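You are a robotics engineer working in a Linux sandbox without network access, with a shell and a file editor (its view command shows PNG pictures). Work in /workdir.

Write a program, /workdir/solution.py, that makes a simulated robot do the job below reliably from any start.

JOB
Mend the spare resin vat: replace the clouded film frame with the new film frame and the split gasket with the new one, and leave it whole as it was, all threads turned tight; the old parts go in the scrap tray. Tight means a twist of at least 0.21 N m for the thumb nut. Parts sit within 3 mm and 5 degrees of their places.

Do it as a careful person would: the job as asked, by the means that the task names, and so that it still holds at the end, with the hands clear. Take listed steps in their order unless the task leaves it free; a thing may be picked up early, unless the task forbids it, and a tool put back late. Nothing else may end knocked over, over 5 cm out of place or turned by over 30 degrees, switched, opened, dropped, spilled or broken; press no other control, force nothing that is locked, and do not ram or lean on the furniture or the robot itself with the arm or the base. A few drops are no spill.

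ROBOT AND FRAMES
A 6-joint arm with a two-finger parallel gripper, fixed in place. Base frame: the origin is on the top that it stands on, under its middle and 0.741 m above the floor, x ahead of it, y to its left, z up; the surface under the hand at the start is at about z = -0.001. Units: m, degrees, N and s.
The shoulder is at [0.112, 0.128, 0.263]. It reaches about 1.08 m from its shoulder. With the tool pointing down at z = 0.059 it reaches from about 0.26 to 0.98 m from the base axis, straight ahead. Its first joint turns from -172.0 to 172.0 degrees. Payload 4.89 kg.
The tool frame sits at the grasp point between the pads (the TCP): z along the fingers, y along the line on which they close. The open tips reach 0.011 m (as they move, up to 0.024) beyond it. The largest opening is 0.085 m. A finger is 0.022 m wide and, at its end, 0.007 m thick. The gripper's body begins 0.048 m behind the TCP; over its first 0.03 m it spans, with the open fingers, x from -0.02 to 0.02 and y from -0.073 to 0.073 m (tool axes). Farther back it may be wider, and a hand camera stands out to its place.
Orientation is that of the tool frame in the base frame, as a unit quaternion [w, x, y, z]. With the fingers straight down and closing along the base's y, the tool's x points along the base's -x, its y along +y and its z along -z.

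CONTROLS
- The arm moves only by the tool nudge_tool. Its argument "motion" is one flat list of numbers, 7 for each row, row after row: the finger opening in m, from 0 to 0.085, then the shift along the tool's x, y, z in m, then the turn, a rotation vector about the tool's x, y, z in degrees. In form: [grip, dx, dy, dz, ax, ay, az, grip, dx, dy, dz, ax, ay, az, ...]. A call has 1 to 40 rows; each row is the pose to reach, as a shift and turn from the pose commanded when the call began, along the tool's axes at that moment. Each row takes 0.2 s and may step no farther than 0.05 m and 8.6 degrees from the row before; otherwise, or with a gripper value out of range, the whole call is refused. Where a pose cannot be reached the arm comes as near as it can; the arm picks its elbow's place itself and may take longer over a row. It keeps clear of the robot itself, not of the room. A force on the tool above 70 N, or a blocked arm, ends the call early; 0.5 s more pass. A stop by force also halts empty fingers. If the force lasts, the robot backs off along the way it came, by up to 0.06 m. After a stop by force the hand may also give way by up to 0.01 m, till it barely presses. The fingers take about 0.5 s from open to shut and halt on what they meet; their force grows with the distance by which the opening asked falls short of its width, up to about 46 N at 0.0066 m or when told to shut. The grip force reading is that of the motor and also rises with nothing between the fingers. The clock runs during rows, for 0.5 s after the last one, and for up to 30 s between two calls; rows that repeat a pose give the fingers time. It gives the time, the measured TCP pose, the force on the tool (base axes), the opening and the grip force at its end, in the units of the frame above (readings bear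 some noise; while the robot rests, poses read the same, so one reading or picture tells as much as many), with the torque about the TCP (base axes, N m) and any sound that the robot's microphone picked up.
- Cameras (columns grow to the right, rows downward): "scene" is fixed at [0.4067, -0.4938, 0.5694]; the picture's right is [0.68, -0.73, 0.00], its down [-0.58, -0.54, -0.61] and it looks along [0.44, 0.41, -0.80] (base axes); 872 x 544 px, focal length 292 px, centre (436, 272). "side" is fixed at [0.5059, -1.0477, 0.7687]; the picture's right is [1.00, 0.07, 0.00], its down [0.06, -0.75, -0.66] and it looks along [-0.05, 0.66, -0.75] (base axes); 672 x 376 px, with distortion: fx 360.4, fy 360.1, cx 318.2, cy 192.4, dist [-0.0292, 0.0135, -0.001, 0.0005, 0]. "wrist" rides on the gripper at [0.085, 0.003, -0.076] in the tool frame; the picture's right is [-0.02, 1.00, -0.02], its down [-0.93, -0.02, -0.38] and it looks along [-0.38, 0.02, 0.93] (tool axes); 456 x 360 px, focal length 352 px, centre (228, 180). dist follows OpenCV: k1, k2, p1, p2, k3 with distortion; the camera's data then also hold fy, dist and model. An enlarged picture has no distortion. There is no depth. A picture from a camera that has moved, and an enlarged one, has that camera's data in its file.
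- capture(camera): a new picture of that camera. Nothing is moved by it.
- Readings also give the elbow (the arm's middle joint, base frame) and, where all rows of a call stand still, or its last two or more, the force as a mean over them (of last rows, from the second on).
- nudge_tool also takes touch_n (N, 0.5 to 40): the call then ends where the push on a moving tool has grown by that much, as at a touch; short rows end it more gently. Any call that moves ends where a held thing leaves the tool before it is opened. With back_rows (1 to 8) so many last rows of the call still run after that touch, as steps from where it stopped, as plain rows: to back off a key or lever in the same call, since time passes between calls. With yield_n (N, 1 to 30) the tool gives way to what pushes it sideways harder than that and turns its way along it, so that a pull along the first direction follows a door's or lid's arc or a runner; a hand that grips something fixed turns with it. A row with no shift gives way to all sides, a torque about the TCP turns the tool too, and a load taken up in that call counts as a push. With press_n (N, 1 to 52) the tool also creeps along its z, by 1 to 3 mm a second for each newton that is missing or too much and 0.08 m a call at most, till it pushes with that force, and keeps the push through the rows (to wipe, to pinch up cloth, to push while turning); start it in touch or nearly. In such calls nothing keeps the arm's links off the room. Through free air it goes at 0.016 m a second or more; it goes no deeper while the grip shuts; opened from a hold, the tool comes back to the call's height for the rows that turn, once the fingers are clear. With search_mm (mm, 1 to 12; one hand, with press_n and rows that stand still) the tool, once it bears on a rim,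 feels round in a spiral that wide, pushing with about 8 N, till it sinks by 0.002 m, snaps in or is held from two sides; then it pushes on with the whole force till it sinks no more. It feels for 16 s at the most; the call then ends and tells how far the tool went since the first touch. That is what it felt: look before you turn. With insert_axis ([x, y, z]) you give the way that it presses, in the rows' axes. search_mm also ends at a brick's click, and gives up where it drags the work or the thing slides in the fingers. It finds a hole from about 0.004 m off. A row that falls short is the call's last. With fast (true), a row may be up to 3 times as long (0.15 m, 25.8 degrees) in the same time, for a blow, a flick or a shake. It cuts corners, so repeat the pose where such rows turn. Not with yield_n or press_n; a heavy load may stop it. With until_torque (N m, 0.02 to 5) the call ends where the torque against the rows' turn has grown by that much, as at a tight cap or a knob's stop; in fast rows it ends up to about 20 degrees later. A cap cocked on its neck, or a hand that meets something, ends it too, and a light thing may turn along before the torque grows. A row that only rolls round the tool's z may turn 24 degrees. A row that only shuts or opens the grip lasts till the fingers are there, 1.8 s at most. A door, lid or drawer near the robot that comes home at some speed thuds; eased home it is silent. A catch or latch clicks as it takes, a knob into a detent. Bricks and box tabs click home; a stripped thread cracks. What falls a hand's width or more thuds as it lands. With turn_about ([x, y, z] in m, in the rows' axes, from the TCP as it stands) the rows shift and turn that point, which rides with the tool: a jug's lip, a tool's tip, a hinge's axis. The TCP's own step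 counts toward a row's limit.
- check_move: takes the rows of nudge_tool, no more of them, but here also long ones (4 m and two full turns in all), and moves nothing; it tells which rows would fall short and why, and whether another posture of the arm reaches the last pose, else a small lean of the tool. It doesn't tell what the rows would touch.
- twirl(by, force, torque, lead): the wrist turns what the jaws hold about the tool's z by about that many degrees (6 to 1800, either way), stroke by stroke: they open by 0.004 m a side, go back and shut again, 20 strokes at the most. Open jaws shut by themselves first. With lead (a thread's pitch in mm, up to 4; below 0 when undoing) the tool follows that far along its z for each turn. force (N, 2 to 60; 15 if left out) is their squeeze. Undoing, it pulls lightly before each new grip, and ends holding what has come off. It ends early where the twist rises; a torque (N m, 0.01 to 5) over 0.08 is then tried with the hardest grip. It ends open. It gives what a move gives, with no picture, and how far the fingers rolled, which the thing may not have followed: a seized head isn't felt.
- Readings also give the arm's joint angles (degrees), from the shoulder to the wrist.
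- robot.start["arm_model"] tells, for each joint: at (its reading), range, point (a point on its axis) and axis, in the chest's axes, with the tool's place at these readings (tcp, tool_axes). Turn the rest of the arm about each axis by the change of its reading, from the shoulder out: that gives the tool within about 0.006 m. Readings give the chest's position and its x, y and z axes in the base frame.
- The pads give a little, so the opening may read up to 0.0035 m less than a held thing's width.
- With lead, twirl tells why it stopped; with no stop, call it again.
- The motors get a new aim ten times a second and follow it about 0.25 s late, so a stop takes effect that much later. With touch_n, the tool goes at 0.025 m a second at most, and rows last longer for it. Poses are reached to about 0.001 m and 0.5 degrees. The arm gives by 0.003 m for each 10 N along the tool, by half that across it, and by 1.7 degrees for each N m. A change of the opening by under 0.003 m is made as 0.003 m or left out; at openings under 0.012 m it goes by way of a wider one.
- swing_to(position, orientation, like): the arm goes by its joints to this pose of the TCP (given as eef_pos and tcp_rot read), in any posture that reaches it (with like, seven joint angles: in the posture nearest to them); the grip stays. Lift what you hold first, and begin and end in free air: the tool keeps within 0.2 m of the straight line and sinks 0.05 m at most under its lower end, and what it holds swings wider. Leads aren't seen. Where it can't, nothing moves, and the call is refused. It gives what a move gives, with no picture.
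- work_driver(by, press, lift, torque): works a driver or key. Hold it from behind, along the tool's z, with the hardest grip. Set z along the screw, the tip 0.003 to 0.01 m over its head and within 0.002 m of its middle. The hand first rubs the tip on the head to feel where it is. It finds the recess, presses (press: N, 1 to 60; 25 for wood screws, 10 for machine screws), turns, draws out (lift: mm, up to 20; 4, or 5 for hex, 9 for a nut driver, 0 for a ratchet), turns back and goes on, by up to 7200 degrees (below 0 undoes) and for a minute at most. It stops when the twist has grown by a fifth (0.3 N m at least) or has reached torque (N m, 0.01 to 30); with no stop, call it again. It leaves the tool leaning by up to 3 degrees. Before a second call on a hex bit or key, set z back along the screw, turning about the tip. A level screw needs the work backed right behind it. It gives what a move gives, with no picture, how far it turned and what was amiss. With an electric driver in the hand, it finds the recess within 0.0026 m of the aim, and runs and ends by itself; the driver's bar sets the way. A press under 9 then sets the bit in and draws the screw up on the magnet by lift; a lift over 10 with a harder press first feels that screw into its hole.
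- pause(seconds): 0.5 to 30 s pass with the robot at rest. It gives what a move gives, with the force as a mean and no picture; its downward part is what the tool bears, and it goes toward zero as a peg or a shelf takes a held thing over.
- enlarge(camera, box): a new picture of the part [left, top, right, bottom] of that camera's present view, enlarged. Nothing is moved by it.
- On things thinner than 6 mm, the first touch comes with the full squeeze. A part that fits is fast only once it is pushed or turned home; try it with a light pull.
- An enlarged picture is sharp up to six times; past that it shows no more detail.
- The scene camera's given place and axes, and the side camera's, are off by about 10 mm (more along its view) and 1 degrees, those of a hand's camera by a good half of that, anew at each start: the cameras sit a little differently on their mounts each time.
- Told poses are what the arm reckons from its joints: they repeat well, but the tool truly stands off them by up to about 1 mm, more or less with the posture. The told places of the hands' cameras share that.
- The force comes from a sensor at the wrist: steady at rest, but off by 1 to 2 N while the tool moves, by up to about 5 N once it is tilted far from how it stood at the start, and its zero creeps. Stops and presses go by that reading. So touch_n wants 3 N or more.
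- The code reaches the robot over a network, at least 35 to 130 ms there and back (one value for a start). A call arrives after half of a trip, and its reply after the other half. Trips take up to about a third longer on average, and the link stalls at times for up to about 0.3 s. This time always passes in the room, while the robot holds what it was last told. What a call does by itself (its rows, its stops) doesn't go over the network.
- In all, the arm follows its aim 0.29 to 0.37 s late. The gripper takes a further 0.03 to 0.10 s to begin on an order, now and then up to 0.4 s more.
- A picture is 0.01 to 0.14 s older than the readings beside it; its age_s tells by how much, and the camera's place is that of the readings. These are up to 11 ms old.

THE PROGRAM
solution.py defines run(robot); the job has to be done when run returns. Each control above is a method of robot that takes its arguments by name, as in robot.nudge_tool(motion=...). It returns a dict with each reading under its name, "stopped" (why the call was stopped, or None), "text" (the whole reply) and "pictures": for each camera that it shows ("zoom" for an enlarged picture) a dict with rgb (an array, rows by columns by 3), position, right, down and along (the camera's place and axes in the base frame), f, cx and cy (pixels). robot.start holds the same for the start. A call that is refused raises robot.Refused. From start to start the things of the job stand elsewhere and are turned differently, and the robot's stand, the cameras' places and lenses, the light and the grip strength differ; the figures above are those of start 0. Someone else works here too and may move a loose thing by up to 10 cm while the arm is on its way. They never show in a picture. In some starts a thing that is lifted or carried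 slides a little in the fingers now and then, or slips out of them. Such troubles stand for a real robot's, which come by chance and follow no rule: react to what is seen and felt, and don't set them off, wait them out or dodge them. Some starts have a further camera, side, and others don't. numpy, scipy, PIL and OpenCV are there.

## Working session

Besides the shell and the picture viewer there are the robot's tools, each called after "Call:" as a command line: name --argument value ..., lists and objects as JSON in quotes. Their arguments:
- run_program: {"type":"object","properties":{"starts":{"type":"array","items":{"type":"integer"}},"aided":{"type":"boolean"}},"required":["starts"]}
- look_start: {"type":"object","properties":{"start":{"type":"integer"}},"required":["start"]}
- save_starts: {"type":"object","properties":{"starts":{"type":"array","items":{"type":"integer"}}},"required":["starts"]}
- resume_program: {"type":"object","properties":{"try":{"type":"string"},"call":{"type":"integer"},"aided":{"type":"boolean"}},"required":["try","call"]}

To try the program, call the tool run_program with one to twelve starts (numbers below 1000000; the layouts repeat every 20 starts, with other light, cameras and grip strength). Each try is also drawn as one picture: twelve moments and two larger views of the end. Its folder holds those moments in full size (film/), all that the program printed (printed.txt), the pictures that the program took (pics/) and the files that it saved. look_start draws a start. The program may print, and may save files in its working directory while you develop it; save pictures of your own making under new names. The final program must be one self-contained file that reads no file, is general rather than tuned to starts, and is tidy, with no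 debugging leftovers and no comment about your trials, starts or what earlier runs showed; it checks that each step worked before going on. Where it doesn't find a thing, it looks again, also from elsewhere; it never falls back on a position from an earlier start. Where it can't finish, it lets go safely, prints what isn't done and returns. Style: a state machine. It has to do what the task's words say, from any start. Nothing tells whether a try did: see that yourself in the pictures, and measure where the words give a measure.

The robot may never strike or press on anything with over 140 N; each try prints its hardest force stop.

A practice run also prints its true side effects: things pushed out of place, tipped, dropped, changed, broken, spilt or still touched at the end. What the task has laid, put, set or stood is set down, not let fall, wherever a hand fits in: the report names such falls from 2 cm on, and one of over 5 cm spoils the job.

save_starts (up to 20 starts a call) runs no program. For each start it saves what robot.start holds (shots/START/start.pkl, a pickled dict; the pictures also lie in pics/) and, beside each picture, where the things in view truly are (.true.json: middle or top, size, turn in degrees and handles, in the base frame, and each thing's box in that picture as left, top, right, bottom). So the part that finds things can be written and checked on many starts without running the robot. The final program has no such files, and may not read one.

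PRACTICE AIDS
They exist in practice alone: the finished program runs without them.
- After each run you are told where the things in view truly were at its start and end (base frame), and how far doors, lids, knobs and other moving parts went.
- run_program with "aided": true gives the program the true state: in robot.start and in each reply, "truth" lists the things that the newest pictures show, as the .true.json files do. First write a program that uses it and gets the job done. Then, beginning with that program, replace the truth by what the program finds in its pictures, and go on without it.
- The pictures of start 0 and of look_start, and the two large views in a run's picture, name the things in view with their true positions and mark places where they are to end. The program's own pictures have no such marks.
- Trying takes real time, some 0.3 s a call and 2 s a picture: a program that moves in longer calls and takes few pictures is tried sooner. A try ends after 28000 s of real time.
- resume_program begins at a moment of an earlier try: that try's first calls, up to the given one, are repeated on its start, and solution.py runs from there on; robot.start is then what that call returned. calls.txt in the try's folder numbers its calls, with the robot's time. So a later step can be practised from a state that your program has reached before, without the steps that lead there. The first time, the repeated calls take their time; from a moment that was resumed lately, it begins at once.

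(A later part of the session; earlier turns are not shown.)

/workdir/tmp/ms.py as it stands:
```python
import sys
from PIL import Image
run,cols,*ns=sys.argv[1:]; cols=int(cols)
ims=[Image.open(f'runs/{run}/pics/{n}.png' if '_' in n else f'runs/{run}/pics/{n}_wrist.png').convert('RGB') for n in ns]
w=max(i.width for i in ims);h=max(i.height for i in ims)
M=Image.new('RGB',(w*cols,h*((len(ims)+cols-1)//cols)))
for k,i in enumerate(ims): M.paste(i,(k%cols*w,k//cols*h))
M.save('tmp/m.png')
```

View /workdir/runs/069_start334/film.png

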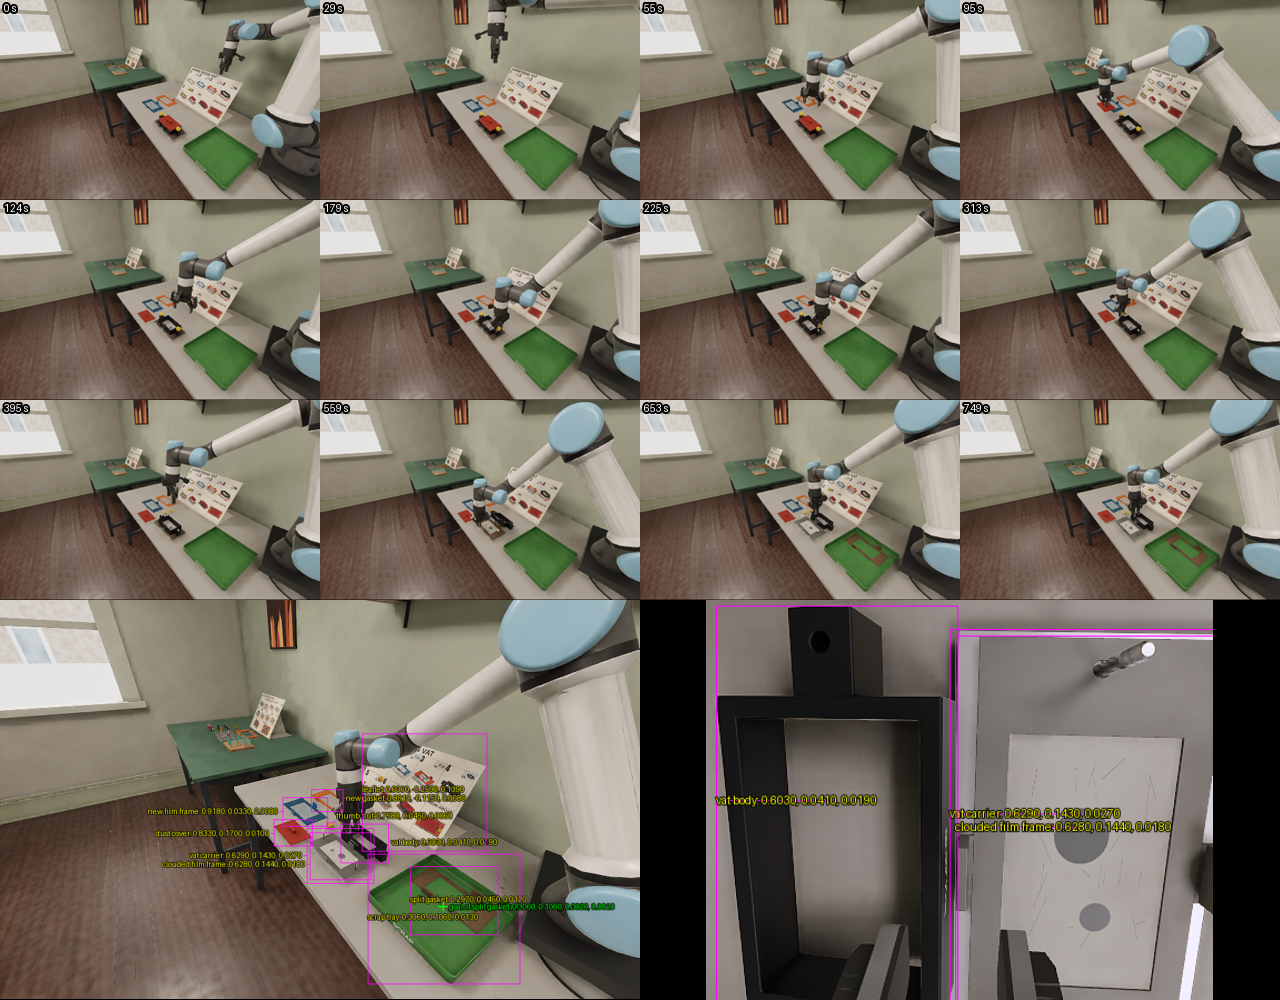

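```bash
cd /workdir && cat src/e_job.py
```

```text
# ---------------------------------------------------------------------------- hand

THREAD_PITCH = 0.001
TIGHT = 0.35  # N m; a margin above the 0.21 that the job asks for
OVERSHOOT = 0.012  # how far below its goal a part is lowered in search of a touch
PEEL_TIME = 15  # s for a worn plate to come away from the part above it


class Hand:
    """Takes, carries, sets down and turns the parts."""

    def __init__(self, arm, bench):
        self.arm, self.bench = arm, bench
        self.held = self.grip = None
        self.tare = 0.0

    def grips(self, part, holds=None):
        """The ways to hold a part, as (cost, pose of the tool in the part's frame)."""
        x, y, z = part.hold
        yaws, leans = ((0, 90, 180, 270), [0]) if part.shape.round else ((0, 180), (0, 12, -12, 24, 32, 42))
        options = []
        for hold, yaw, lean in itertools.product(holds or {(x, y, z), (-x, -y, z)}, yaws, leans):
            tip = self.bench.scale * np.array(hold) + UP * 0.011 * np.sin(np.radians(abs(lean)))
            grip = level(tip, yaw) @ HAND_DOWN @ pose(turn=(0, lean, 0)) @ pose(-UP * FINGERTIP)
            options.append((abs(lean) / 10, grip))
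        return options

    def load(self, part, grip):
        return apply(inverse(grip), self.bench.scale * part.shape.points[::2])

    def aloft(self, part, place):
        """A part's pose, level and so high that it passes over the vat even if it sags in the fingers."""
        height = self.bench.table + self.bench.scale * (0.075 + 0.2 * (part.shape.half[0] + part.hold[0]))
        return level((*place[:2, 3], max(height, place[2, 3] + 0.01)), yaw_of(place))

    def way_down(self, part, goal):
        """The poses by which a part nears a place: from above, or sideways under the robot's stand."""
        hover, outline = self.aloft(part, goal), self.bench.scale * part.shape.points
        asides = (pose(0.01 * step * outward(goal)) for step in itertools.count())
        aside = next(shift for shift in asides if STAND.query(apply(shift @ hover, outline))[0].min() > 0.022)
        if not aside[:3, 3].any():
            return [hover]
        over_rim = (STAND.mins[2] + self.bench.table + TRAY.height) / 2
        under_stand = STAND.mins[2] - 0.01 - self.bench.scale * part.shape.height
        low = raised(goal, (over_rim if part in self.bench.worn else under_stand) - goal[2, 3])
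        return [aside @ hover, aside @ low, low]

    def plan(self, part, goals, grips=None, near=None):
        """The grip and the goal, out of (cost, pose) options, that suit the arm best.

        With near, the fingers should end close to that place.
        """
        def strain(way, grip):
            rooms = [bench.room([other], apply(way[-1] @ grip, [fingers])).min() for other in others]
            crowding = sum(set(np.clip(0.025 - np.array(rooms), 0, 0.025)))
            return 200 * crowding + max(arm.strain(place @ grip, self.load(part, grip)) for place in way)

        def feasible(way, grip):
            first, *further = [place @ grip for place in (*way, raised(way[-1], -OVERSHOOT))]
            return arm.route(first, further=further)
        arm, bench = self.arm, self.bench
        others = [other for other in bench.parts if other is not part]
        fingers = lattice([0], np.array([1, -1]) * (part.thickness / 2 + 0.008), [FINGERTIP])
        above, way_up = self.aloft(part, part.place), self.way_down(part, part.place) + [part.place]
        grips = [(0, self.grip)] if self.held else cheapest(
            (cost + max(strain(way_up, grip), arm.strain(above @ grip)), grip)
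            for cost, grip in grips or self.grips(part))
        ways = [(cost, self.way_down(part, goal) + [goal]) for cost, goal in goals]
        options = [(cost + extra + strain(way, grip) + (0 if near is None else 40 * apart(way[-1] @ grip, near)),
                    grip, way) for cost, grip in grips for extra, way in ways]
        for _, grip, way in cheapest(options)[:30]:
            if (self.held or feasible([above] + way_up, grip)) and feasible(way, grip):
                return grip, way[-1]
        raise Setback(f"there is no way to move the {part.name}")

    def take(self, part, grip, slack=0.003):
        """Close the fingers on a part."""
        arm, tool = self.arm, part.place @ grip
        arm.opening = self.bench.scale * part.thickness + 0.01
        arm.travel(self.aloft(part, part.place) @ grip)
        arm.go(part.place @ pose(UP * min(0.03, arm.aim[2, 3] - tool[2, 3])) @ grip)
        self.tare = arm.force()[2]
        if arm.feel(tool, 6) and arm.pose[2, 3] > tool[2, 3] + slack:
            raise Setback(f"the fingers met something on their way to the {part.name}")
        if abs(arm.grip(0) - self.bench.scale * part.thickness) > 0.003:
            raise Setback(f"the fingers did not get the {part.name}")

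    def lift(self, part, grip):
        """Draw a gripped part up. A cocked one is first set level; a worn plate beneath gets time to peel off."""
        arm, bench = self.arm, self.bench
        place, force = arm.aim @ inverse(grip), 10 if part is bench.body else 7
        if tilt_of(place) > 3:
            high_end = apply(place, bench.scale * part.shape.points * (1, 1, 0))[:, 2].max()
            place = level((*place[:2, 3], high_end), yaw_of(place))
            arm.follow(line(arm.aim, place @ grip, 0.005, 2))
        above, *way_out = self.way_down(part, place)[::-1]
        arm.go(raised(arm.aim, 0.0015))
        if part in bench.stack and bench.stack[bench.stack.index(part) - 1] in bench.worn:
            arm.feel(raised(arm.aim, 0.008), force)
            arm.force(PEEL_TIME)
        if arm.feel(above @ grip, force):
            arm.feel(place @ grip, 10)
            self.held = None
            raise Setback(f"the {part.name} is held fast")
        self.held, self.grip = part, grip
        for group in (bench.stack, bench.spares):
            if part in group:
                group.remove(part)
        self.slide(way_out)

    def slide(self, way):
        for place in way:
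            if self.arm.feel(place @ self.grip, 5):
                raise Setback(f"something is in the way of the {self.held.name}")

    def carry(self, goal):
        hover, *way = self.way_down(self.held, goal)
        self.arm.travel(hover @ self.grip, self.load(self.held, self.grip))
        self.slide(way)
        if not self.holding():
            raise Setback(f"the {self.held.name} slipped out")

    def holding(self):
        return self.held is not None and self.arm.width > 0.5 * self.held.thickness

    def lower(self, goal, force=4):
        """Lower the held part till it bears on something. Returns how far above the goal that is."""
        tool, force = goal @ self.grip, force + 3 * (self.held is self.bench.body)
        if not self.arm.feel(raised(tool, -OVERSHOOT), force, OVERSHOOT + 0.0015):
            raise Setback(f"there is nothing under the {self.held.name}")
        return self.arm.pose[2, 3] - tool[2, 3]

    def set_down(self, goal):
        """Lay the held part down. One that has sagged in the fingers takes a firmer push to lie flat."""
        self.carry(goal)
        if all(self.lower(goal, force) > (0.024 if self.held in self.bench.worn else 0.014) for force in (4, 9)):
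            raise Setback(f"something is in the way of the {self.held.name}")
        self.held.place = goal
        self.let_go()

    def feel_round(self):
        """Let the held part, which bears on a rim, search for its way in."""
        down = [float(value) for value in -self.arm.aim[2, :3]]
        self.arm.follow([self.arm.aim] * 3, press_n=4, search_mm=5, insert_axis=down)

    def insert(self, goal, slack):
        """Lower the held part into its seat, feeling for the way in if it stops short."""
        self.carry(goal)
        for attempt in range(3):
            if attempt:
                self.feel_round()
            if self.lower(goal) < slack:
                self.held.place = goal
                return
        raise Setback(f"the {self.held.name} does not go into its seat")

    def let_go(self):
        """Open the fingers a little and draw them up."""
        arm, self.held = self.arm, None
        arm.grip(min(WIDE_OPEN, max(arm.opening, arm.width + 0.011)))
        height = self.bench.table + 0.085 * self.bench.scale + FINGERTIP
        arm.go(raised(arm.aim, max(0, height - arm.aim[2, 3])), 0.025)

    def ease(self, part):
        """Wiggle a plate that lies under one of the vat's feet towards the foot's nearest way out."""
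        bench, arm = self.bench, self.arm
        bars = part.shape.solids[0]
        feet = apply(inverse(part.place) @ bench.carrier.place, bench.scale * FEET)[:, :2] / bench.scale
        foot = max(feet, key=bars.depth)
        tabs = [(side * part.hold[0], side * TAB_Y, 0.005) for side in (1, -1)]
        tabs = [tab for tab in tabs
                if bench.room_from([bench.carrier], apply(part.place, bench.scale * np.array(tab))) > 0.01]
        if bars.depth(foot) < -0.005 or not tabs:
            return
        way_out = min(SIDES, key=lambda side: bars.depth(foot - 0.004 * side))
        grip, _ = self.plan(part, [(0, part.place)], self.grips(part, tabs))
        self.take(part, grip)
        part.place = raised(arm.aim @ inverse(grip), 0.002)
        for _ in range(10):
            part.place = part.place @ pose((*(0.002 * way_out), 0))
            arm.follow([part.place @ grip @ yawed(turn) for turn in 2 * (0, 4, 8, 4, 0, -4, -8, -4) + (0,)])

    def drag(self, goal):
        """Tip the vat up on one foot by its body, and slide it to the goal."""
        bench, arm, part = self.bench, self.arm, self.bench.body
        start, seat = bench.flat(bench.carrier.place), pose(bench.scale * np.array(part.seat))
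        feet = bench.scale * FEET
        if bench.spares:
            tracks = np.array([apply(at, feet) for at in [start] + line(start, goal, 0.01)])
            feet = feet[np.argsort(-bench.room_from(bench.spares, tracks).min(axis=0))]
        foot = feet[0]
        depth = 0.008 if foot[0] * foot[1] < 0 else part.hold[2]
        hold = (-0.045 * np.sign(foot[0]), -part.hold[1] * np.sign(foot[1]), depth)
        axis = unit(np.cross(hold - foot, UP))
        tip = pose(foot, axis * (16 if bench.trapped() else 3)) @ pose(-foot)
        grips = [(cost + max(arm.strain(at @ tip @ seat @ grip) for at in (start, goal)), grip)
                 for cost, grip in self.grips(part, [hold])]
        grip, _ = self.plan(part, [(0, goal @ seat)], grips)
        self.take(part, grip, 0.007)
        for at in (start, goal):
            arm.follow(line(arm.aim, at @ tip @ seat @ grip, 0.007, 2))
        for tool in line(arm.aim, goal @ seat @ grip, 0.004, 2):
            if arm.reading["contact_force"][2] < 3:
                arm.follow([tool])
        bench.set_vat(goal)
        self.let_go()

    def swing(self):
        """The ends of the widest roll of the wrist that keeps the hand off the obstacles."""
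        rolls = np.linspace(-ROLL_LIMIT, ROLL_LIMIT, 29)
        gaps = np.array([self.arm.gap(self.arm.aim @ yawed(roll - self.arm.roll)) for roll in rolls])
        runs, _ = ndimage.label(gaps >= min(0.012, np.median(gaps) - 0.001))
        return rolls[runs == 1 + np.argmax(np.bincount(runs)[1:])][[0, -1]]

    def regrip(self, nut, roll):
        """Open, roll the wrist and take the nut again."""
        arm, width = self.arm, self.bench.scale * nut.thickness
        arm.grip(width + 0.011)
        arm.roll_to(roll)
        arm.opening = 0
        arm.go(pose((nut.place[:3, 3] - arm.aim[:3, 3]) * (1, 1, 0)) @ arm.aim)
        if abs(arm.width - width) > 0.003:
            raise Setback("the fingers lost the thumb nut")

    def on_thread(self):
        """Tell by a light pull whether the gripped nut is on its thread; a loose one ends clear of its stud."""
        arm, start = self.arm, self.arm.aim
        for rise in (0.0025, 0.004, 0.006, 0.009):
            arm.go(raised(start, rise))
            if self.tare - arm.force()[2] > 3:
                arm.go(start)
                return True
        return False

    def unscrew(self, nut):
        low, high = self.swing()
        for _ in range(int(12 * 360 / (high - low))):
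            if not self.on_thread():
                return
            self.regrip(nut, high)
            self.arm.roll_to(low, THREAD_PITCH)
        raise Setback("the thumb nut does not come off")

    def start_thread(self, nut, goal):
        """Set the held nut on its stud and turn it under a light push till it takes the thread."""
        self.carry(goal)
        arm, (low, high) = self.arm, self.swing()
        for slack in (0.003, 0.003, 0):
            arm.roll_to(max(low, min(arm.roll, high - 120)))
            if self.lower(goal) > slack:
                self.feel_round()
            arm.roll_to(min(high, arm.roll + 120), step=12, press_n=3)
            if self.on_thread():
                nut.place, self.held = arm.pose @ inverse(self.grip), None
                self.bench.stack.append(nut)
                return
        raise Setback("the thumb nut does not take the thread")

    def screw_down(self, nut):
        low, high = self.swing()
        for _ in range(int(12 * 360 / (high - low))):
            self.regrip(nut, low)
            if self.arm.roll_to(high, THREAD_PITCH, until_torque=0.15) and self.tighten(nut, low, high):
                return
        raise Setback("the thumb nut does not get tight")

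    def tighten(self, nut, low, high):
        """Turn a seated nut in small steps. Returns whether the twist got as high as wanted."""
        self.regrip(nut, low)
        firm = 0
        for roll in np.arange(low + 8, high, 8):
            self.arm.roll_to(roll, THREAD_PITCH, 5)
            firm += self.arm.twist > TIGHT
            if firm == 3:
                return True
        return False


# ---------------------------------------------------------------------------- job

class State(Enum):
    SURVEY = "look the bench over"
    COVER_OFF = "take the cover off"
    FREE_VAT = "stand the vat free"
    FIRST_NUT_OFF = "take the first nut off"
    SECOND_NUT_OFF = "take the second nut off"
    BODY_OFF = "take the body off"
    SCRAP_GASKET = "scrap the split gasket"
    SCRAP_FRAME = "scrap the clouded frame"
    FRAME_ON = "fit the new frame"
    GASKET_ON = "fit the new gasket"
    BODY_ON = "fit the body"
    FIRST_NUT_ON = "tighten the first nut"
    SECOND_NUT_ON = "tighten the second nut"
    RETURN_VAT = "put the vat back"
    COVER_ON = "fit the cover"
    INSPECT = "check the work"
    RECOVER = "tidy up after a setback"
    MENDED = "the job is done"
    STUCK = "the job cannot be finished"


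class Job:
    """The state machine. A step that meets a setback leads to RECOVER, and is then entered again."""

    ATTEMPTS = 5

    def __init__(self, robot):
        self.robot = robot
        self.arm = Arm(robot)
        self.bench = bench = Bench(robot, self.arm)
        self.hand = Hand(self.arm, bench)
        self.home, self.under_vat, self.vain_drags = None, [], 0
        self.steps = {  # what is done in a state, and the state that follows once it has worked
            State.SURVEY: (self.survey, State.COVER_OFF),
            State.COVER_OFF: (partial(self.take_off, bench.cover), State.FREE_VAT),
            State.FREE_VAT: (self.free_vat, State.FIRST_NUT_OFF),
            State.FIRST_NUT_OFF: (partial(self.take_off, bench.nuts[0]), State.SECOND_NUT_OFF),
            State.SECOND_NUT_OFF: (partial(self.take_off, bench.nuts[1]), State.BODY_OFF),
            State.BODY_OFF: (partial(self.take_off, bench.body), State.SCRAP_GASKET),
            State.SCRAP_GASKET: (partial(self.scrap, bench.old_gasket), State.SCRAP_FRAME),
            State.SCRAP_FRAME: (partial(self.scrap, bench.old_frame), State.FRAME_ON),
            State.FRAME_ON: (partial(self.put_on, bench.new_frame), State.GASKET_ON),
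            State.GASKET_ON: (partial(self.put_on, bench.new_gasket), State.BODY_ON),
            State.BODY_ON: (partial(self.put_on, bench.body), State.FIRST_NUT_ON),
            State.FIRST_NUT_ON: (partial(self.screw_on, bench.nuts[0]), State.SECOND_NUT_ON),
            State.SECOND_NUT_ON: (partial(self.screw_on, bench.nuts[1]), State.RETURN_VAT),
            State.RETURN_VAT: (self.return_vat, State.COVER_ON),
            State.COVER_ON: (partial(self.put_on, bench.cover), State.INSPECT),
            State.INSPECT: (self.inspect, State.MENDED)}
        self.pending, self.setbacks = State.SURVEY, []

    def run(self):
        state = self.pending
        while state not in (State.MENDED, State.STUCK):
            state = self.work(state)
        if state is State.MENDED:
            print("The vat is mended.")
        else:
            self.give_up()

    def work(self, state):
        """Do the work of a state. Returns the next state."""
        try:
            if state is State.RECOVER:
                self.recover()
            else:
                action, following = self.steps[state]
                action()
                self.pending, self.setbacks = following, []
            return self.pending
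        except (Setback, self.robot.Refused) as setback:
            self.setbacks.append(setback)
            hopeless = len(self.setbacks) == self.ATTEMPTS or isinstance(setback, DeadEnd)
            return State.STUCK if hopeless else State.RECOVER

    def recover(self):
        """Get the hand empty and clear; a part that is still held is laid elsewhere on the table."""
        hand, part = self.hand, self.hand.held
        if part:
            part.place = self.bench.flat(self.arm.pose @ inverse(hand.grip))
        if hand.holding():
            places = [option for option in self.parking(part) if apart(option[1], part.place) > 0.03]
            hand.lift(part, hand.grip)
            hand.set_down(hand.plan(part, places)[1])
        else:
            hand.let_go()
            if part:
                self.bench.find(part)

    def give_up(self):
        """Let go safely and tell what is left to do."""
        with suppress(Setback, self.robot.Refused):
            self.recover()
        with suppress(Setback, self.robot.Refused):
            if self.hand.holding():
                self.hand.lower(self.bench.flat(self.arm.aim @ inverse(self.hand.grip)))
                self.hand.let_go()
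        undone = itertools.dropwhile(lambda state: state is not self.pending, self.steps)
        print(f"Stopped: {self.setbacks[-1]}. Not done: {', '.join(state.value for state in undone)}.")

    # -- where things can go

    def workable(self, carrier):
        """Whether the arm can turn both nuts of a vat that stands there."""
        return all(min(self.arm.strain(self.hand.aloft(nut, self.bench.seat(nut, carrier)) @ grip)
                       for _, grip in self.hand.grips(nut)) < 1 for nut in self.bench.nuts)

    def work_place(self):
        """Where the vat has to go to be worked on, or None if it can stay."""
        bench = self.bench
        if not bench.trapped() and self.workable(bench.carrier.place):
            return None
        loose = [part for part in bench.parts if part not in bench.stack]
        places = bench.free_places(bench.carrier, loose, 0.018, (0, 3, 7, 15, 30, 45, 60))
        return next((place for _, place in places if self.workable(place)), None)

    def neighbours(self, part):
        """What a parked part has to keep off: the other parts, the vat's way and a place for its body."""
        bench = self.bench
        others = [other for other in bench.parts if other is not part]
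        for place in (self.work_place(), self.home if part is bench.cover else None):
            if place is not None:
                others += [replace(bench.carrier, place=at) for at in line(bench.flat(bench.carrier.place), place)]
        if part is not bench.body and bench.body in bench.stack and bench.spares:
            others += [replace(bench.body, place=place) for _, place in self.parking(bench.body)[:1]]
        return others

    def parked(self, part):
        outline = apply(part.place, self.bench.scale * part.shape.points[None])
        return self.bench.room(self.neighbours(part), outline).min() > 0.002

    def parking(self, part):
        """Where a part that comes off the vat can go, as (cost, pose)."""
        bench, others = self.bench, self.neighbours(part)
        if part in bench.worn:
            slots = [bench.tray @ yawed(side) @ level((0, 0.0615 * bench.scale, 0.003), turn)
                     for side in (0, 90, 180, 270) for turn in (0, 180)]
            return [(400 * max(0, 0.11 - min(apart(slot, other.place) for other in others))
                     + 300 * max(0, 0.02 - bench.tray_margin(part, slot))
                     + 200 * max(0, 0.1 - STAND.query(opposite[:3, 3])[0]), slot)
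                    for slot, opposite in zip(slots, slots[4:] + slots[:4])]
        if part.shape.round:
            return [(cost, place @ yawed(turn)) for cost, place in bench.free_places(part, others, 0.03, [0])
                    for turn in range(0, 360, 45)]
        return bench.free_places(part, others, 0.032, (0, 20, 40, 65, 90))

    # -- the states

    def survey(self):
        self.arm.opening = WIDE_OPEN
        self.arm.go(within_reach(raised(self.arm.aim, max(0, 0.42 - self.arm.aim[2, 3]))))
        self.bench.survey()
        self.under_vat = self.bench.trapped()

    def take_off(self, part):
        """Take a part off the vat and lay it on the table."""
        bench, hand = self.bench, self.hand
        if self.parked(part):
            return
        for _, place in self.parking(part)[:1]:
            bench.check_room(place)
        if part in bench.stack:
            bench.find_vat()
        if part not in bench.stack or part in bench.nuts:
            bench.find(part)
        if part in bench.nuts:
            grip, _ = hand.plan(part, [(0, part.place)])
            hand.take(part, grip)
            hand.unscrew(part)
            part.place = self.arm.aim @ inverse(grip)
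            hand.lift(part, grip)
            _, goal = hand.plan(part, self.parking(part))
        else:
            grip, goal = hand.plan(part, self.parking(part))
            hand.take(part, grip)
            hand.lift(part, grip)
        hand.set_down(goal)

    def free_vat(self):
        """Move the vat off any spare that it stands on, to where the arm can turn both nuts."""
        bench, hand = self.bench, self.hand
        if not self.under_vat and self.workable(bench.carrier.place):
            return
        bench.find_vat(self.under_vat)
        if self.home is None:
            self.home = bench.flat(bench.carrier.place)
        if self.vain_drags or bench.vat_cocked():
            for part in bench.trapped():
                with suppress(Setback):
                    hand.ease(part)
                hand.let_go()
            bench.find_vat(self.under_vat)
        goal = self.work_place()
        if goal is not None:
            hand.drag(goal)
            bench.find_vat(self.under_vat)
        for part in bench.trapped():
            self.vain_drags += 1
            raise (Setback if self.vain_drags < 2 else DeadEnd)(f"the {part.name} is stuck under the vat")
        if not self.workable(bench.carrier.place):
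            raise Setback("the vat is out of reach")

    def scrap(self, part):
        bench, hand = self.bench, self.hand
        if bench.in_tray(part):
            return
        if part in bench.stack:
            bench.find_vat()
        else:
            bench.find(part)
        grip, goal = hand.plan(part, self.parking(part), near=bench.tray)
        hand.take(part, grip)
        hand.lift(part, grip)
        hand.set_down(goal)
        if not bench.in_tray(part):
            raise Setback(f"the {part.name} is not in the tray")

    def fetch(self, part):
        """Pick a loose part up. Returns the pose in which it is to go on the vat."""
        bench, hand = self.bench, self.hand
        if bench.overlaps_vat(part):
            self.take_off(part)
        bench.find_vat()
        bench.find(part)
        if part.shape.round:
            turns = [(0, turn) for turn in (0, 90, 180, 270)]
        else:
            turns = [(0, 0), (20 if part in (bench.body, bench.cover) else 2, 180)]
        grip, goal = hand.plan(part, [(cost, bench.seat(part) @ yawed(turn)) for cost, turn in turns])
        hand.take(part, grip)
        hand.lift(part, grip)
        return goal

    def put_on(self, part):
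        bench = self.bench
        self.hand.insert(self.fetch(part), 0.002 if part is bench.cover else 0.012)
        self.hand.let_go()
        bench.find(part)
        if bench.off_seat(part) > (0.004 if part is bench.cover else 0.008):
            raise Setback(f"the {part.name} is not in its seat")
        bench.stack.append(part)

    def screw_on(self, nut):
        bench, hand = self.bench, self.hand
        if nut in bench.stack:
            bench.find_vat()
            bench.find(nut)
            hand.take(nut, hand.plan(nut, [(0, nut.place)])[0])
        else:
            hand.start_thread(nut, raised(self.fetch(nut), 0.007 * bench.scale))
        hand.screw_down(nut)
        nut.place = bench.seat(nut)
        hand.let_go()

    def return_vat(self):
        def at_home():
            place = self.bench.carrier.place
            return apart(place, self.home) < 0.035 and abs(wrap(yaw_of(place) - yaw_of(self.home))) < 20
        if self.home is None or at_home():
            return
        self.bench.find_vat()
        self.hand.drag(self.home)
        self.bench.find_vat()
        if not at_home():
            raise Setback("the vat is not back in its place")

    def inspect(self):
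        """See that the nuts are down in their seats and the old parts still in the tray; put right what isn't."""
        bench = self.bench
        for nut in bench.nuts:
            bench.find(nut)
            if bench.off_seat(nut) > 0.006:
                bench.stack = [part for part in bench.stack if part is not nut]
                self.screw_on(nut)
        for part in bench.worn:
            self.scrap(part)


def run(robot):
    Job(robot).run()
```

```bash
cd /workdir && cat src/d_bench.py
```

```text
# ---------------------------------------------------------------------------- bench

@dataclass(eq=False)
class Part:
    """A part of the vat. The fingertips go to its hold and close along its y axis."""
    name: str
    shape: Shape
    seat: tuple
    hold: tuple = None
    thickness: float = None
    place: np.ndarray = None


OPEN_FINGER = lattice((-0.03, 0.022), (0.033, 0.09), (-0.03, 0.018))
MAP_CELL = 0.005


class Bench:
    """What is known about the table and the things on it, and the looking that tells it."""

    def __init__(self, robot, arm):
        self.robot, self.arm = robot, arm
        self.mount = inverse(arm.pose) @ View(robot.start["pictures"]["wrist"]).frame
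        self.mount_error = np.eye(4)
        self.fixed_cameras = [name for name in ("scene", "side") if name in robot.start["pictures"]]
        self.scale, self.table = 1.02, 0.0
        self.carrier = Part("carrier", CARRIER, (0, 0, 0))
        self.old_frame = Part("clouded frame", OLD_FRAME, (0, 0, 0.01), (0, TAB_Y, 0.006), 0.005)
        self.new_frame = Part("new frame", NEW_FRAME, (0, 0, 0.01), (0, TAB_Y, 0.006), 0.005)
        tab = (GASKET_TAB_X, TAB_Y, 0.006)
        self.old_gasket = Part("split gasket", OLD_GASKET, (0, 0, 0.013), tab, 0.005)
        self.new_gasket = Part("new gasket", NEW_GASKET, (0, 0, 0.013), tab, 0.005)
        self.body = Part("vat body", BODY, (0, 0, 0.016), (0, WALL_Y, 0.018), 0.0085)
        self.cover = Part("dust cover", COVER, (0, 0, 0.043), (0, 0, 0.0125), 0.014)
        self.nuts = [Part("thumb nut", NUT, (x, 0, 0.049), (0, 0, 0.005), 0.025) for x in (STUD_X, -STUD_X)]
        self.worn, self.spares = [self.old_frame, self.old_gasket], [self.new_frame, self.new_gasket]
        self.stack = [self.carrier, self.old_frame, self.old_gasket, self.body, *self.nuts, self.cover]
        self.parts = self.stack + self.spares
        self.leaflet = np.zeros((0, 3))
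        self.tray, self.tray_size = None, np.ones(3)
        self.map = self.open_table = self.from_edge = None

    def seat(self, part, carrier=None):
        """Where a part belongs on the carrier."""
        return (self.carrier.place if carrier is None else carrier) @ pose(self.scale * np.array(part.seat))

    def set_vat(self, carrier):
        for part in self.stack:
            part.place = self.seat(part, carrier)

    def settle_vat(self):
        """A vat with nothing under it stands flat on the table."""
        if not self.trapped():
            self.set_vat(self.flat(self.carrier.place))

    def flat(self, place):
        return level((*place[:2, 3], self.table), yaw_of(place))

    # -- taking pictures

    def picture(self):
        view = View(self.robot.capture(camera="wrist")["pictures"]["wrist"])
        view.frame = view.frame @ self.mount_error
        for side in (1, -1):
            view.hide(apply(self.arm.pose, OPEN_FINGER * (1, side, 1)))
        view.hide(self.leaflet)
        return view

    def aimed(self, tool, target, distance, aside=0.0):
        """The tool, shifted so that its camera has the target in view at this distance."""
        ahead = apply(tool @ self.mount, distance * np.array([aside, -0.1, 1]))
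        return pose(target[:3, 3] - ahead) @ tool

    def look_at(self, target, distance, earlier=()):
        """A picture of a place, taken from elsewhere than the earlier ones."""
        options = []
        for lean, yaw in itertools.product((0, 15, -12, 28), (90, 270, 0, 180)):
            tool = yawed(yaw_of(target) + yaw) @ HAND_DOWN @ pose(turn=(0, lean, 0))
            wanted = self.aimed(tool, target, distance)
            tool = within_reach(wanted)
            cost = (self.arm.strain(tool) + abs(lean) / 15 + 0.5 * (yaw % 180 == 0)
                    + 10 * apart(tool, wanted) / distance + abs(Posture(tool).roll - self.arm.roll) / 300
                    + 3 * sum(apart(tool @ self.mount, view.frame) < 0.12 for view in earlier))
            options.append((cost, tool))
        for _, tool in cheapest(options):
            way = self.arm.route(tool)
            if way:
                self.arm.opening = WIDE_OPEN
                self.arm.follow(way)
                return self.picture()
        raise Setback("there is no place to look from")

    def circle(self, target, stations):
        """Pictures of a place from those stations (roll, lean, distance, aside) that are free."""
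        views = []
        for roll, lean, distance, aside in stations:
            tool = target
            for _ in range(3):
                tool = hanging(tool[:3, 3], roll) @ pose(turn=(0, lean, 0))
                tool = within_reach(self.aimed(tool, target, distance, aside))
            way = self.arm.gap(tool) > 0.025 and Posture(tool).possible and self.arm.route(tool)
            if way:
                self.arm.follow(way)
                views.append(self.picture())
        return views

    def from_afar(self, shape, height):
        """Rough places of a shape in the fixed cameras, the likeliest first."""
        found = []
        for name in self.fixed_cameras:
            view = View(self.robot.capture(camera=name)["pictures"][name])
            found += spot(shape, self.scale, [view], np.array([0.1, 0, self.table + height]), 1.0)
        return [place for _, place in cheapest((-score, place) for score, place in found if score > 0.45)]

    # -- the first look round

    def sight_vat(self):
        """The rough place of the vat's cover, confirmed by the wrist camera."""
        ahead = np.degrees(np.arctan2(self.arm.pose[1, 3], self.arm.pose[0, 3]))
        sweep = [yawed(ahead + turn) @ pose((reach, 0, 0.04))
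                 for turn in (0, 40, -40, 80, -80) for reach in (0.4, 0.75)]
        for guess in self.from_afar(COVER, 0.04)[:3] + sweep:
            try:
                found = spot(COVER, self.scale, [self.look_at(guess, 0.5)], guess[:3, 3], 0.3)
            except Setback:
                continue
            if found and found[0][0] > 0.65:
                return found[0][1]
        raise Setback("the vat is not to be seen")

    def calibrate(self, views):
        """Fit the cover, the parts' size and the wrist camera's true seat to the views."""
        place, scale, error, support = fit(COVER, self.scale, self.cover.place, views,
                                           ("height", "tilt", "scale", "mount"), COARSE)
        if support < 0.7:
            raise Setback("the views of the vat do not agree")
        for view in views:
            view.frame = view.frame @ error
        self.scale, self.mount_error = scale[0], self.mount_error @ error
        self.set_vat(place @ pose(-self.scale * np.array(self.cover.seat)))

    def survey(self):
        cover = self.sight_vat()
        reach = np.clip(apart(cover, pose(SHOULDER)), 0.45, 0.7)
        above = SHOULDER * (1, 1, 0) + reach * outward(cover) + 0.45 * UP
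        rolls = np.arange(-165, 166, 30)[::1 if self.arm.roll < 0 else -1]
        views = []
        for roll in rolls:
            self.arm.travel(hanging(above, roll))
            views.append(self.picture())
        found = spot(COVER, self.scale, views, cover[:3, 3], 0.15)
        if not found:
            raise Setback("the vat is gone")
        self.cover.place = cover = found[0][1]
        views += self.circle(cover, [(roll, lean, 0.46, aside) for roll, lean in ((rolls[-1], 0), (0, 12))
                                     for aside in (0.38, -0.38)])
        self.calibrate(views)
        self.table = self.carrier.place[2, 3]
        marks = triangulate(views)
        marks = marks[(np.abs(marks[:, 2] - self.table - 0.16) < 0.13)
                      & (np.linalg.norm((marks - cover[:3, 3])[:, :2], axis=1) > 0.15)]
        self.leaflet = leaning_card(marks, self.table, cover[:3, 3])
        self.arm.obstacles = cKDTree(np.vstack([STAND.data, self.leaflet]))
        for view in views:
            view.hide(self.leaflet)
        views += self.circle(cover, [(90, 28, 0.23, 0), (75, 0, 0.23, 0), (-90, 28, 0.23, 0), (-105, 0, 0.23, 0)])
        self.calibrate(views)
        for view in views:
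            self.hide(view, self.stack)
        for part in self.spares:
            part.place = fit(part.shape, self.scale, self.sight(part.shape, views), views, ("height",))[0]
        heights = [part.place[2, 3] for part in (self.carrier, *self.spares)]
        self.table = min(np.median(heights), min(heights) + 0.0005)
        for part in self.spares:
            part.place = self.same_way(self.flat(part.place), self.carrier.place)
        self.settle_vat()
        self.tray = self.sight(TRAY, views)
        if not self.match_tray(views):
            self.find_tray()
        self.map_table(views, np.append(above[:2], self.table))

    def sight(self, shape, views):
        """The rough place of a thing that lies on the table."""
        found = spot(shape, self.scale, views, self.flat(self.carrier.place)[:3, 3], 0.6)
        places = [place for score, place in found if score > 0.25] or self.from_afar(shape, 0)
        if not places:
            raise Setback(f"the {shape.colour} thing is not to be seen")
        return places[0]

    def map_table(self, views, centre):
        """Map how far each spot is from the table's edge and from whatever is not a part."""
        self.map = grid(centre, 0.6, MAP_CELL)
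        paleness, seen = [overhead(views, self.map, colour)[0] for colour in ("pale", "any")]
        slope = np.stack(np.gradient(paleness)[::-1], axis=2) * ndimage.minimum_filter(seen, 5)[..., None]
        edges = []
        for yaw in range(360):
            heading = yawed(yaw)[:2, 0]
            out = (self.map - self.carrier.place[:3, 3])[..., :2] @ heading
            steps, cuts = np.histogram(out, np.arange(0.04, 0.5, 0.01), weights=slope @ heading)
            edges.append((steps.min(), cuts[steps.argmin()] - out))
        self.from_edge = cheapest(edges)[0][1]
        free = (paleness > 0.62) | (self.room_from(self.parts, self.map) < 0.025)
        free = ndimage.binary_closing(free, iterations=3) & (self.from_edge > 0.005) & (self.tray_depth(self.map) < 0)
        self.open_table = MAP_CELL * ndimage.distance_transform_edt(free)

    # -- keeping track

    def hide(self, view, parts):
        for part in parts:
            for solid in part.shape.solids:
                view.hide(apply(part.place, self.scale * Shape("", [solid]).points))

    @staticmethod
    def same_way(place, like):
        """The pose of a part that looks alike both ways round, turned as nearly as it can be like another."""
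        return place @ yawed(180 * (abs(wrap(yaw_of(place) - yaw_of(like))) > 90))

    def match(self, part, views, radius, heights, free=()):
        """The best place of a part in the views near where it was, or None."""
        def a_twin(place):
            return any(apart(place, other.place) < 0.02 for other in self.parts if other is not part and (
                other.shape is part.shape or other not in self.stack and part.shape.colour == "grey"))
        guesses = [(-score, guess) for z in heights
                   for score, guess in spot(part.shape, self.scale, views, np.append(part.place[:2, 3], z), radius)
                   if score > 0.3 and not a_twin(guess)]
        starts = [part.place]
        for _, guess in cheapest(guesses)[:4]:
            guess = self.same_way(guess, part.place)
            if not free:
                guess = pose(guess[:3, 3] - part.place[:3, 3]) @ part.place @ yawed(
                    0 if part.shape.round else yaw_of(guess) - yaw_of(part.place))
            shifts = (0, 0.007, -0.007) if part is self.body else [0]
            starts += [guess @ pose(shift) for shift in lattice(shifts, shifts, [0])]
        fits = [fit(part.shape, self.scale, start, views, free) for start in starts]
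        found = cheapest((-support, place) for place, _, _, support in fits if support > 0.45 and not a_twin(place))
        return found[0][1] if guesses and found else None

    def views_of(self, part, *distances):
        views = []
        for distance in distances:
            views.append(self.look_at(raised(part.place, part.shape.face), distance, views))
            if part in self.spares:
                self.hide(views[-1], self.stack)
            if part is self.body:
                self.hide(views[-1], self.nuts)
        return views

    def find(self, part):
        """Bring a part's place up to date. Where it isn't as expected, look farther and from elsewhere."""
        expected, near = part.place, 0.22 if part.shape.round else 0.28
        views = self.views_of(part, near, near)
        aslant = tilt_of(expected) > 0.5 or part in self.stack and self.trapped()
        place = self.search(part, views, 0.03) if aslant else self.match(part, views, 0.03, [expected[2, 3]])
        if place is not None and apart(place, expected) < 0.004:
            part.place = place
            return
        for distances, radius in (((0.42, 0.42), 0.16), ((0.55, 0.55, 0.55), 0.45)):
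            place = self.search(part, self.views_of(part, *distances), radius)
            if place is not None:
                part.place = place
                place = self.search(part, self.views_of(part, near, near), 0.03)
            part.place = expected if place is None else place
            if place is not None:
                return
        raise Setback(f"the {part.name} is not to be seen")

    def search(self, part, views, radius):
        """Like match, for a part that may lie aslant or on top of something."""
        place = self.match(part, views, radius, self.table + np.array([0, 0.016, 0.033, 0.05]), ("height", "tilt"))
        for z in (self.table, self.table + self.scale * part.seat[2]):
            if place is not None and abs(place[2, 3] - z) < 0.0025 and tilt_of(place) < 2 + 6 * part.shape.round:
                return level((*place[:2, 3], z), yaw_of(place))
        return place

    def find_vat(self, spares=()):
        """Find the vat by its topmost big part, and then the spares that may have moved with it."""
        top = [part for part in self.stack if part not in self.nuts][-1]
        self.find(top)
        rigid = top is self.carrier or any(nut in self.stack for nut in self.nuts)
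        if self.off_seat(top) > 0.0025 and (rigid or abs((top.place - self.seat(top))[2, 3]) < 0.003):
            self.set_vat(top.place @ pose(-self.scale * np.array(top.seat)))
            self.settle_vat()
        for part in spares:
            self.find(part)

    def off_seat(self, part):
        """How far the worse end of a part is from where it belongs."""
        seat = self.seat(part)
        ends = lattice([0] if part.shape.round else (STUD_X, -STUD_X), [0], [0])
        return np.linalg.norm(apply(self.same_way(part.place, seat), ends) - apply(seat, ends), axis=1).max()

    def match_tray(self, views):
        """Fit the tray's place and size to the views. Returns whether that worked."""
        for _, guess in spot(TRAY, 1.0, views, self.tray[:3, 3], 0.25)[:1]:
            place, size, _, support = fit(TRAY, 1.0, guess, views, ("sides",), COARSE)
            if support > 0.55:
                self.tray, self.tray_size = place, size
                return True
        return False

    def find_tray(self):
        views = []
        for _ in range(4):
            views.append(self.look_at(self.tray @ yawed(90), 0.48, views))
            if len(views) > 1 and self.match_tray(views):
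                return
        raise Setback("the scrap tray is not to be seen")

    # -- room on the table

    def room_from(self, parts, points):
        """How far points lie outside the footprints of the parts."""
        return -self.scale * np.max([
            part.shape.depth(apply(inverse(self.flat(part.place)), points)[..., :2] / self.scale, False)
            for part in parts], axis=0)

    def room(self, parts, points):
        """How much bare table there is round a grid of points, given the parts that lie there."""
        cells = (points - self.map[0, 0]) / MAP_CELL
        return np.minimum(sample(self.open_table, cells), self.room_from(parts, points))

    def overlaps_vat(self, part):
        return self.room_from([self.carrier], apply(part.place, self.scale * part.shape.points)).min() < 0.001

    def tray_depth(self, points):
        """How far points lie inside the tray's rim."""
        return TRAY.depth((apply(inverse(self.tray), points) / self.tray_size)[..., :2])

    def tray_margin(self, part, place):
        return self.tray_depth(apply(place, self.scale * part.shape.points)).min()

    def in_tray(self, part):
        self.find_tray()
        return self.tray_margin(part, part.place) > 0.003

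    def vat_cocked(self):
        """Whether one of the vat's feet is higher than a plate under it would put it."""
        return apply(self.carrier.place, self.scale * FEET)[:, 2].max() > self.table + 1.5 * PLATE_THICKNESS

    def trapped(self):
        """The spare parts that reach under the vat."""
        return [part for part in self.spares if self.overlaps_vat(part)]

    def check_room(self, place):
        """Look at a spot that should be bare, and take whatever has come there off the map."""
        view = self.look_at(place, 0.42)
        self.hide(view, self.parts)
        strays = ndimage.binary_opening(overhead([view], self.map, "gaudy")[0] > 0.5, np.ones((3, 3)))
        self.open_table = MAP_CELL * ndimage.distance_transform_edt((self.open_table > 0) & ~strays)

    def free_places(self, part, others, margin, turns):
        """Places on the table for a part, as (cost, pose): near, little turned and roomy is best."""
        room = self.room(others, self.map)
        distance = np.linalg.norm(self.map - self.flat(self.carrier.place)[:3, 3], axis=2)
        reach = np.linalg.norm((self.map - SHOULDER)[..., :2], axis=2)
        patch = grid(np.zeros(3), self.scale * np.linalg.norm(part.shape.half), MAP_CELL)
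        options = []
        for turn in {*turns, *(-turn for turn in turns)}:
            yaw = yaw_of(part.place) + turn
            footprint = part.shape.depth(apply(yawed(-yaw), patch)[..., :2] / self.scale, False) > 0
            gap = cv2.erode(room, np.uint8(footprint))
            cost = (10 * distance + abs(turn) / 60 + np.interp(gap, (0, 0.008, margin), (8, 100 * margin - 0.8, 0))
                    + np.interp(reach, (0.2, 0.38, 0.84, 0.92, 1.1), (11, 0, 0, 5, 40))
                    + np.interp(self.from_edge, (0, 0.2), (5 if part.shape.round else 2, 0)))
            cost[gap < 0.002] = np.inf
            best = np.isfinite(cost) & (cost == ndimage.minimum_filter(cost, 7))
            options += [(cost[at], level(self.map[at], yaw)) for at in zip(*np.nonzero(best))]
        return cheapest(options)[:20]
```

```bash
cd /workdir && ls runs/069_start334/pics | tr '\n' ' ' | cut -c1-3000; cat mc.py; ls runs/069_start334/film
```

```text
000_scene.json 000_scene.png 000_side.json 000_side.png 000_wrist.json 000_wrist.png 002_scene.json 002_scene.png 003_side.json 003_side.png 006_wrist.json 006_wrist.png 010_wrist.json 010_wrist.png 014_wrist.json 014_wrist.png 017_wrist.json 017_wrist.png 020_wrist.json 020_wrist.png 024_wrist.json 024_wrist.png 027_wrist.json 027_wrist.png 030_wrist.json 030_wrist.png 034_wrist.json 034_wrist.png 037_wrist.json 037_wrist.png 040_wrist.json 040_wrist.png 044_wrist.json 044_wrist.png 047_wrist.json 047_wrist.png 050_wrist.json 050_wrist.png 054_wrist.json 054_wrist.png 059_wrist.json 059_wrist.png 062_wrist.json 062_wrist.png 066_wrist.json 066_wrist.png 070_wrist.json 070_wrist.png 075_wrist.json 075_wrist.png 078_wrist.json 078_wrist.png 082_wrist.json 082_wrist.png 085_wrist.json 085_wrist.png 090_wrist.json 090_wrist.png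 114_wrist.json 114_wrist.png 117_wrist.json 117_wrist.png 122_wrist.json 122_wrist.png 125_wrist.json 125_wrist.png 130_wrist.json 130_wrist.png 212_wrist.json 212_wrist.png 215_wrist.json 215_wrist.png 220_wrist.json 220_wrist.png 223_wrist.json 223_wrist.png 227_wrist.json 227_wrist.png 311_wrist.json 311_wrist.png 314_wrist.json 314_wrist.png 319_wrist.json 319_wrist.png 337_wrist.json 337_wrist.png 340_wrist.json 340_wrist.png 344_wrist.json 344_wrist.png 347_wrist.json 347_wrist.png 352_wrist.json 352_wrist.png 355_wrist.json 355_wrist.png 359_wrist.json 359_wrist.png 385_wrist.json 385_wrist.png 388_wrist.json 388_wrist.png 391_wrist.json 391_wrist.png 396_wrist.json 396_wrist.png 399_wrist.json 399_wrist.png 403_wrist.json 403_wrist.png 406_wrist.json 406_wrist.png 410_wrist.json 410_wrist.png 433_wrist.json 433_wrist.png 436_wrist.json 436_wrist.png 439_wrist.json 439_wrist.png 442_wrist.json 442_wrist.png 445_wrist.json 445_wrist.png 449_wrist.json 449_wrist.png 463_wrist.json 463_wrist.png 466_wrist.json 466_wrist.png 469_wrist.json 469_wrist.png 473_wrist.json 473_wrist.png 487_wrist.json 487_wrist.png 490_wrist.json 490_wrist.png 493_wrist.json 493_wrist.png 497_wrist.json 497_wrist.png 511_wrist.json 511_wrist.png 514_wrist.json 514_wrist.png 517_wrist.json 517_wrist.png 521_wrist.json 521_wrist.png 534_wrist.json 534_wrist.png 538_wrist.json 538_wrist.png 541_wrist.json 541_wrist.png 545_wrist.json 545_wrist.png 
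"""mc.py RUN cols from to [step] -> tmp/m.png : pictures taken between these call numbers"""
import sys,glob,os,re
from PIL import Image,ImageDraw
run,cols,a,b,*st=sys.argv[1:]; cols=int(cols)
calls=[int(l.split()[0]) for l in open(f'runs/{run}/calls.txt') if 'capture' in l or 'enlarge' in l]
pics=sorted([p for p in glob.glob(f'runs/{run}/pics/*.png') if not os.path.basename(p).startswith('000')],key=lambda f:int(os.path.basename(f).split('_')[0]))
n=min(len(calls),len(pics)); sel=[(c,p) for c,p in zip(calls[-n:],pics[-n:]) if int(a)<=c<=int(b)][::int(st[0]) if st else 1]
ims=[]
for c,p in sel:
    i=Image.open(p).convert('RGB'); i.thumbnail((456,360)); ImageDraw.Draw(i).text((3,3),str(c)+' '+os.path.basename(p),fill=(255,255,0)); ims.append(i)
w=max(i.width for i in ims);h=max(i.height for i in ims)
M=Image.new('RGB',(w*cols,h*((len(ims)+cols-1)//cols)))
for k,i in enumerate(ims): M.paste(i,(k%cols*w,k//cols*h))
M.save('tmp/m.png'); print(len(ims))
00_0s.png
01_29s.png
02_55s.png
03_95s.png
04_124s.png
05_179s.png
06_225s.png
07_313s.png
08_395s.png
09_559s.png
10_653s.png
11_749s.png
```

```bash
cd /workdir && python3 tmp/ms.py 069_start334 4 311 319 337 340 344 347 352 359 385 396 403 410
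```

```text
(no output)
```

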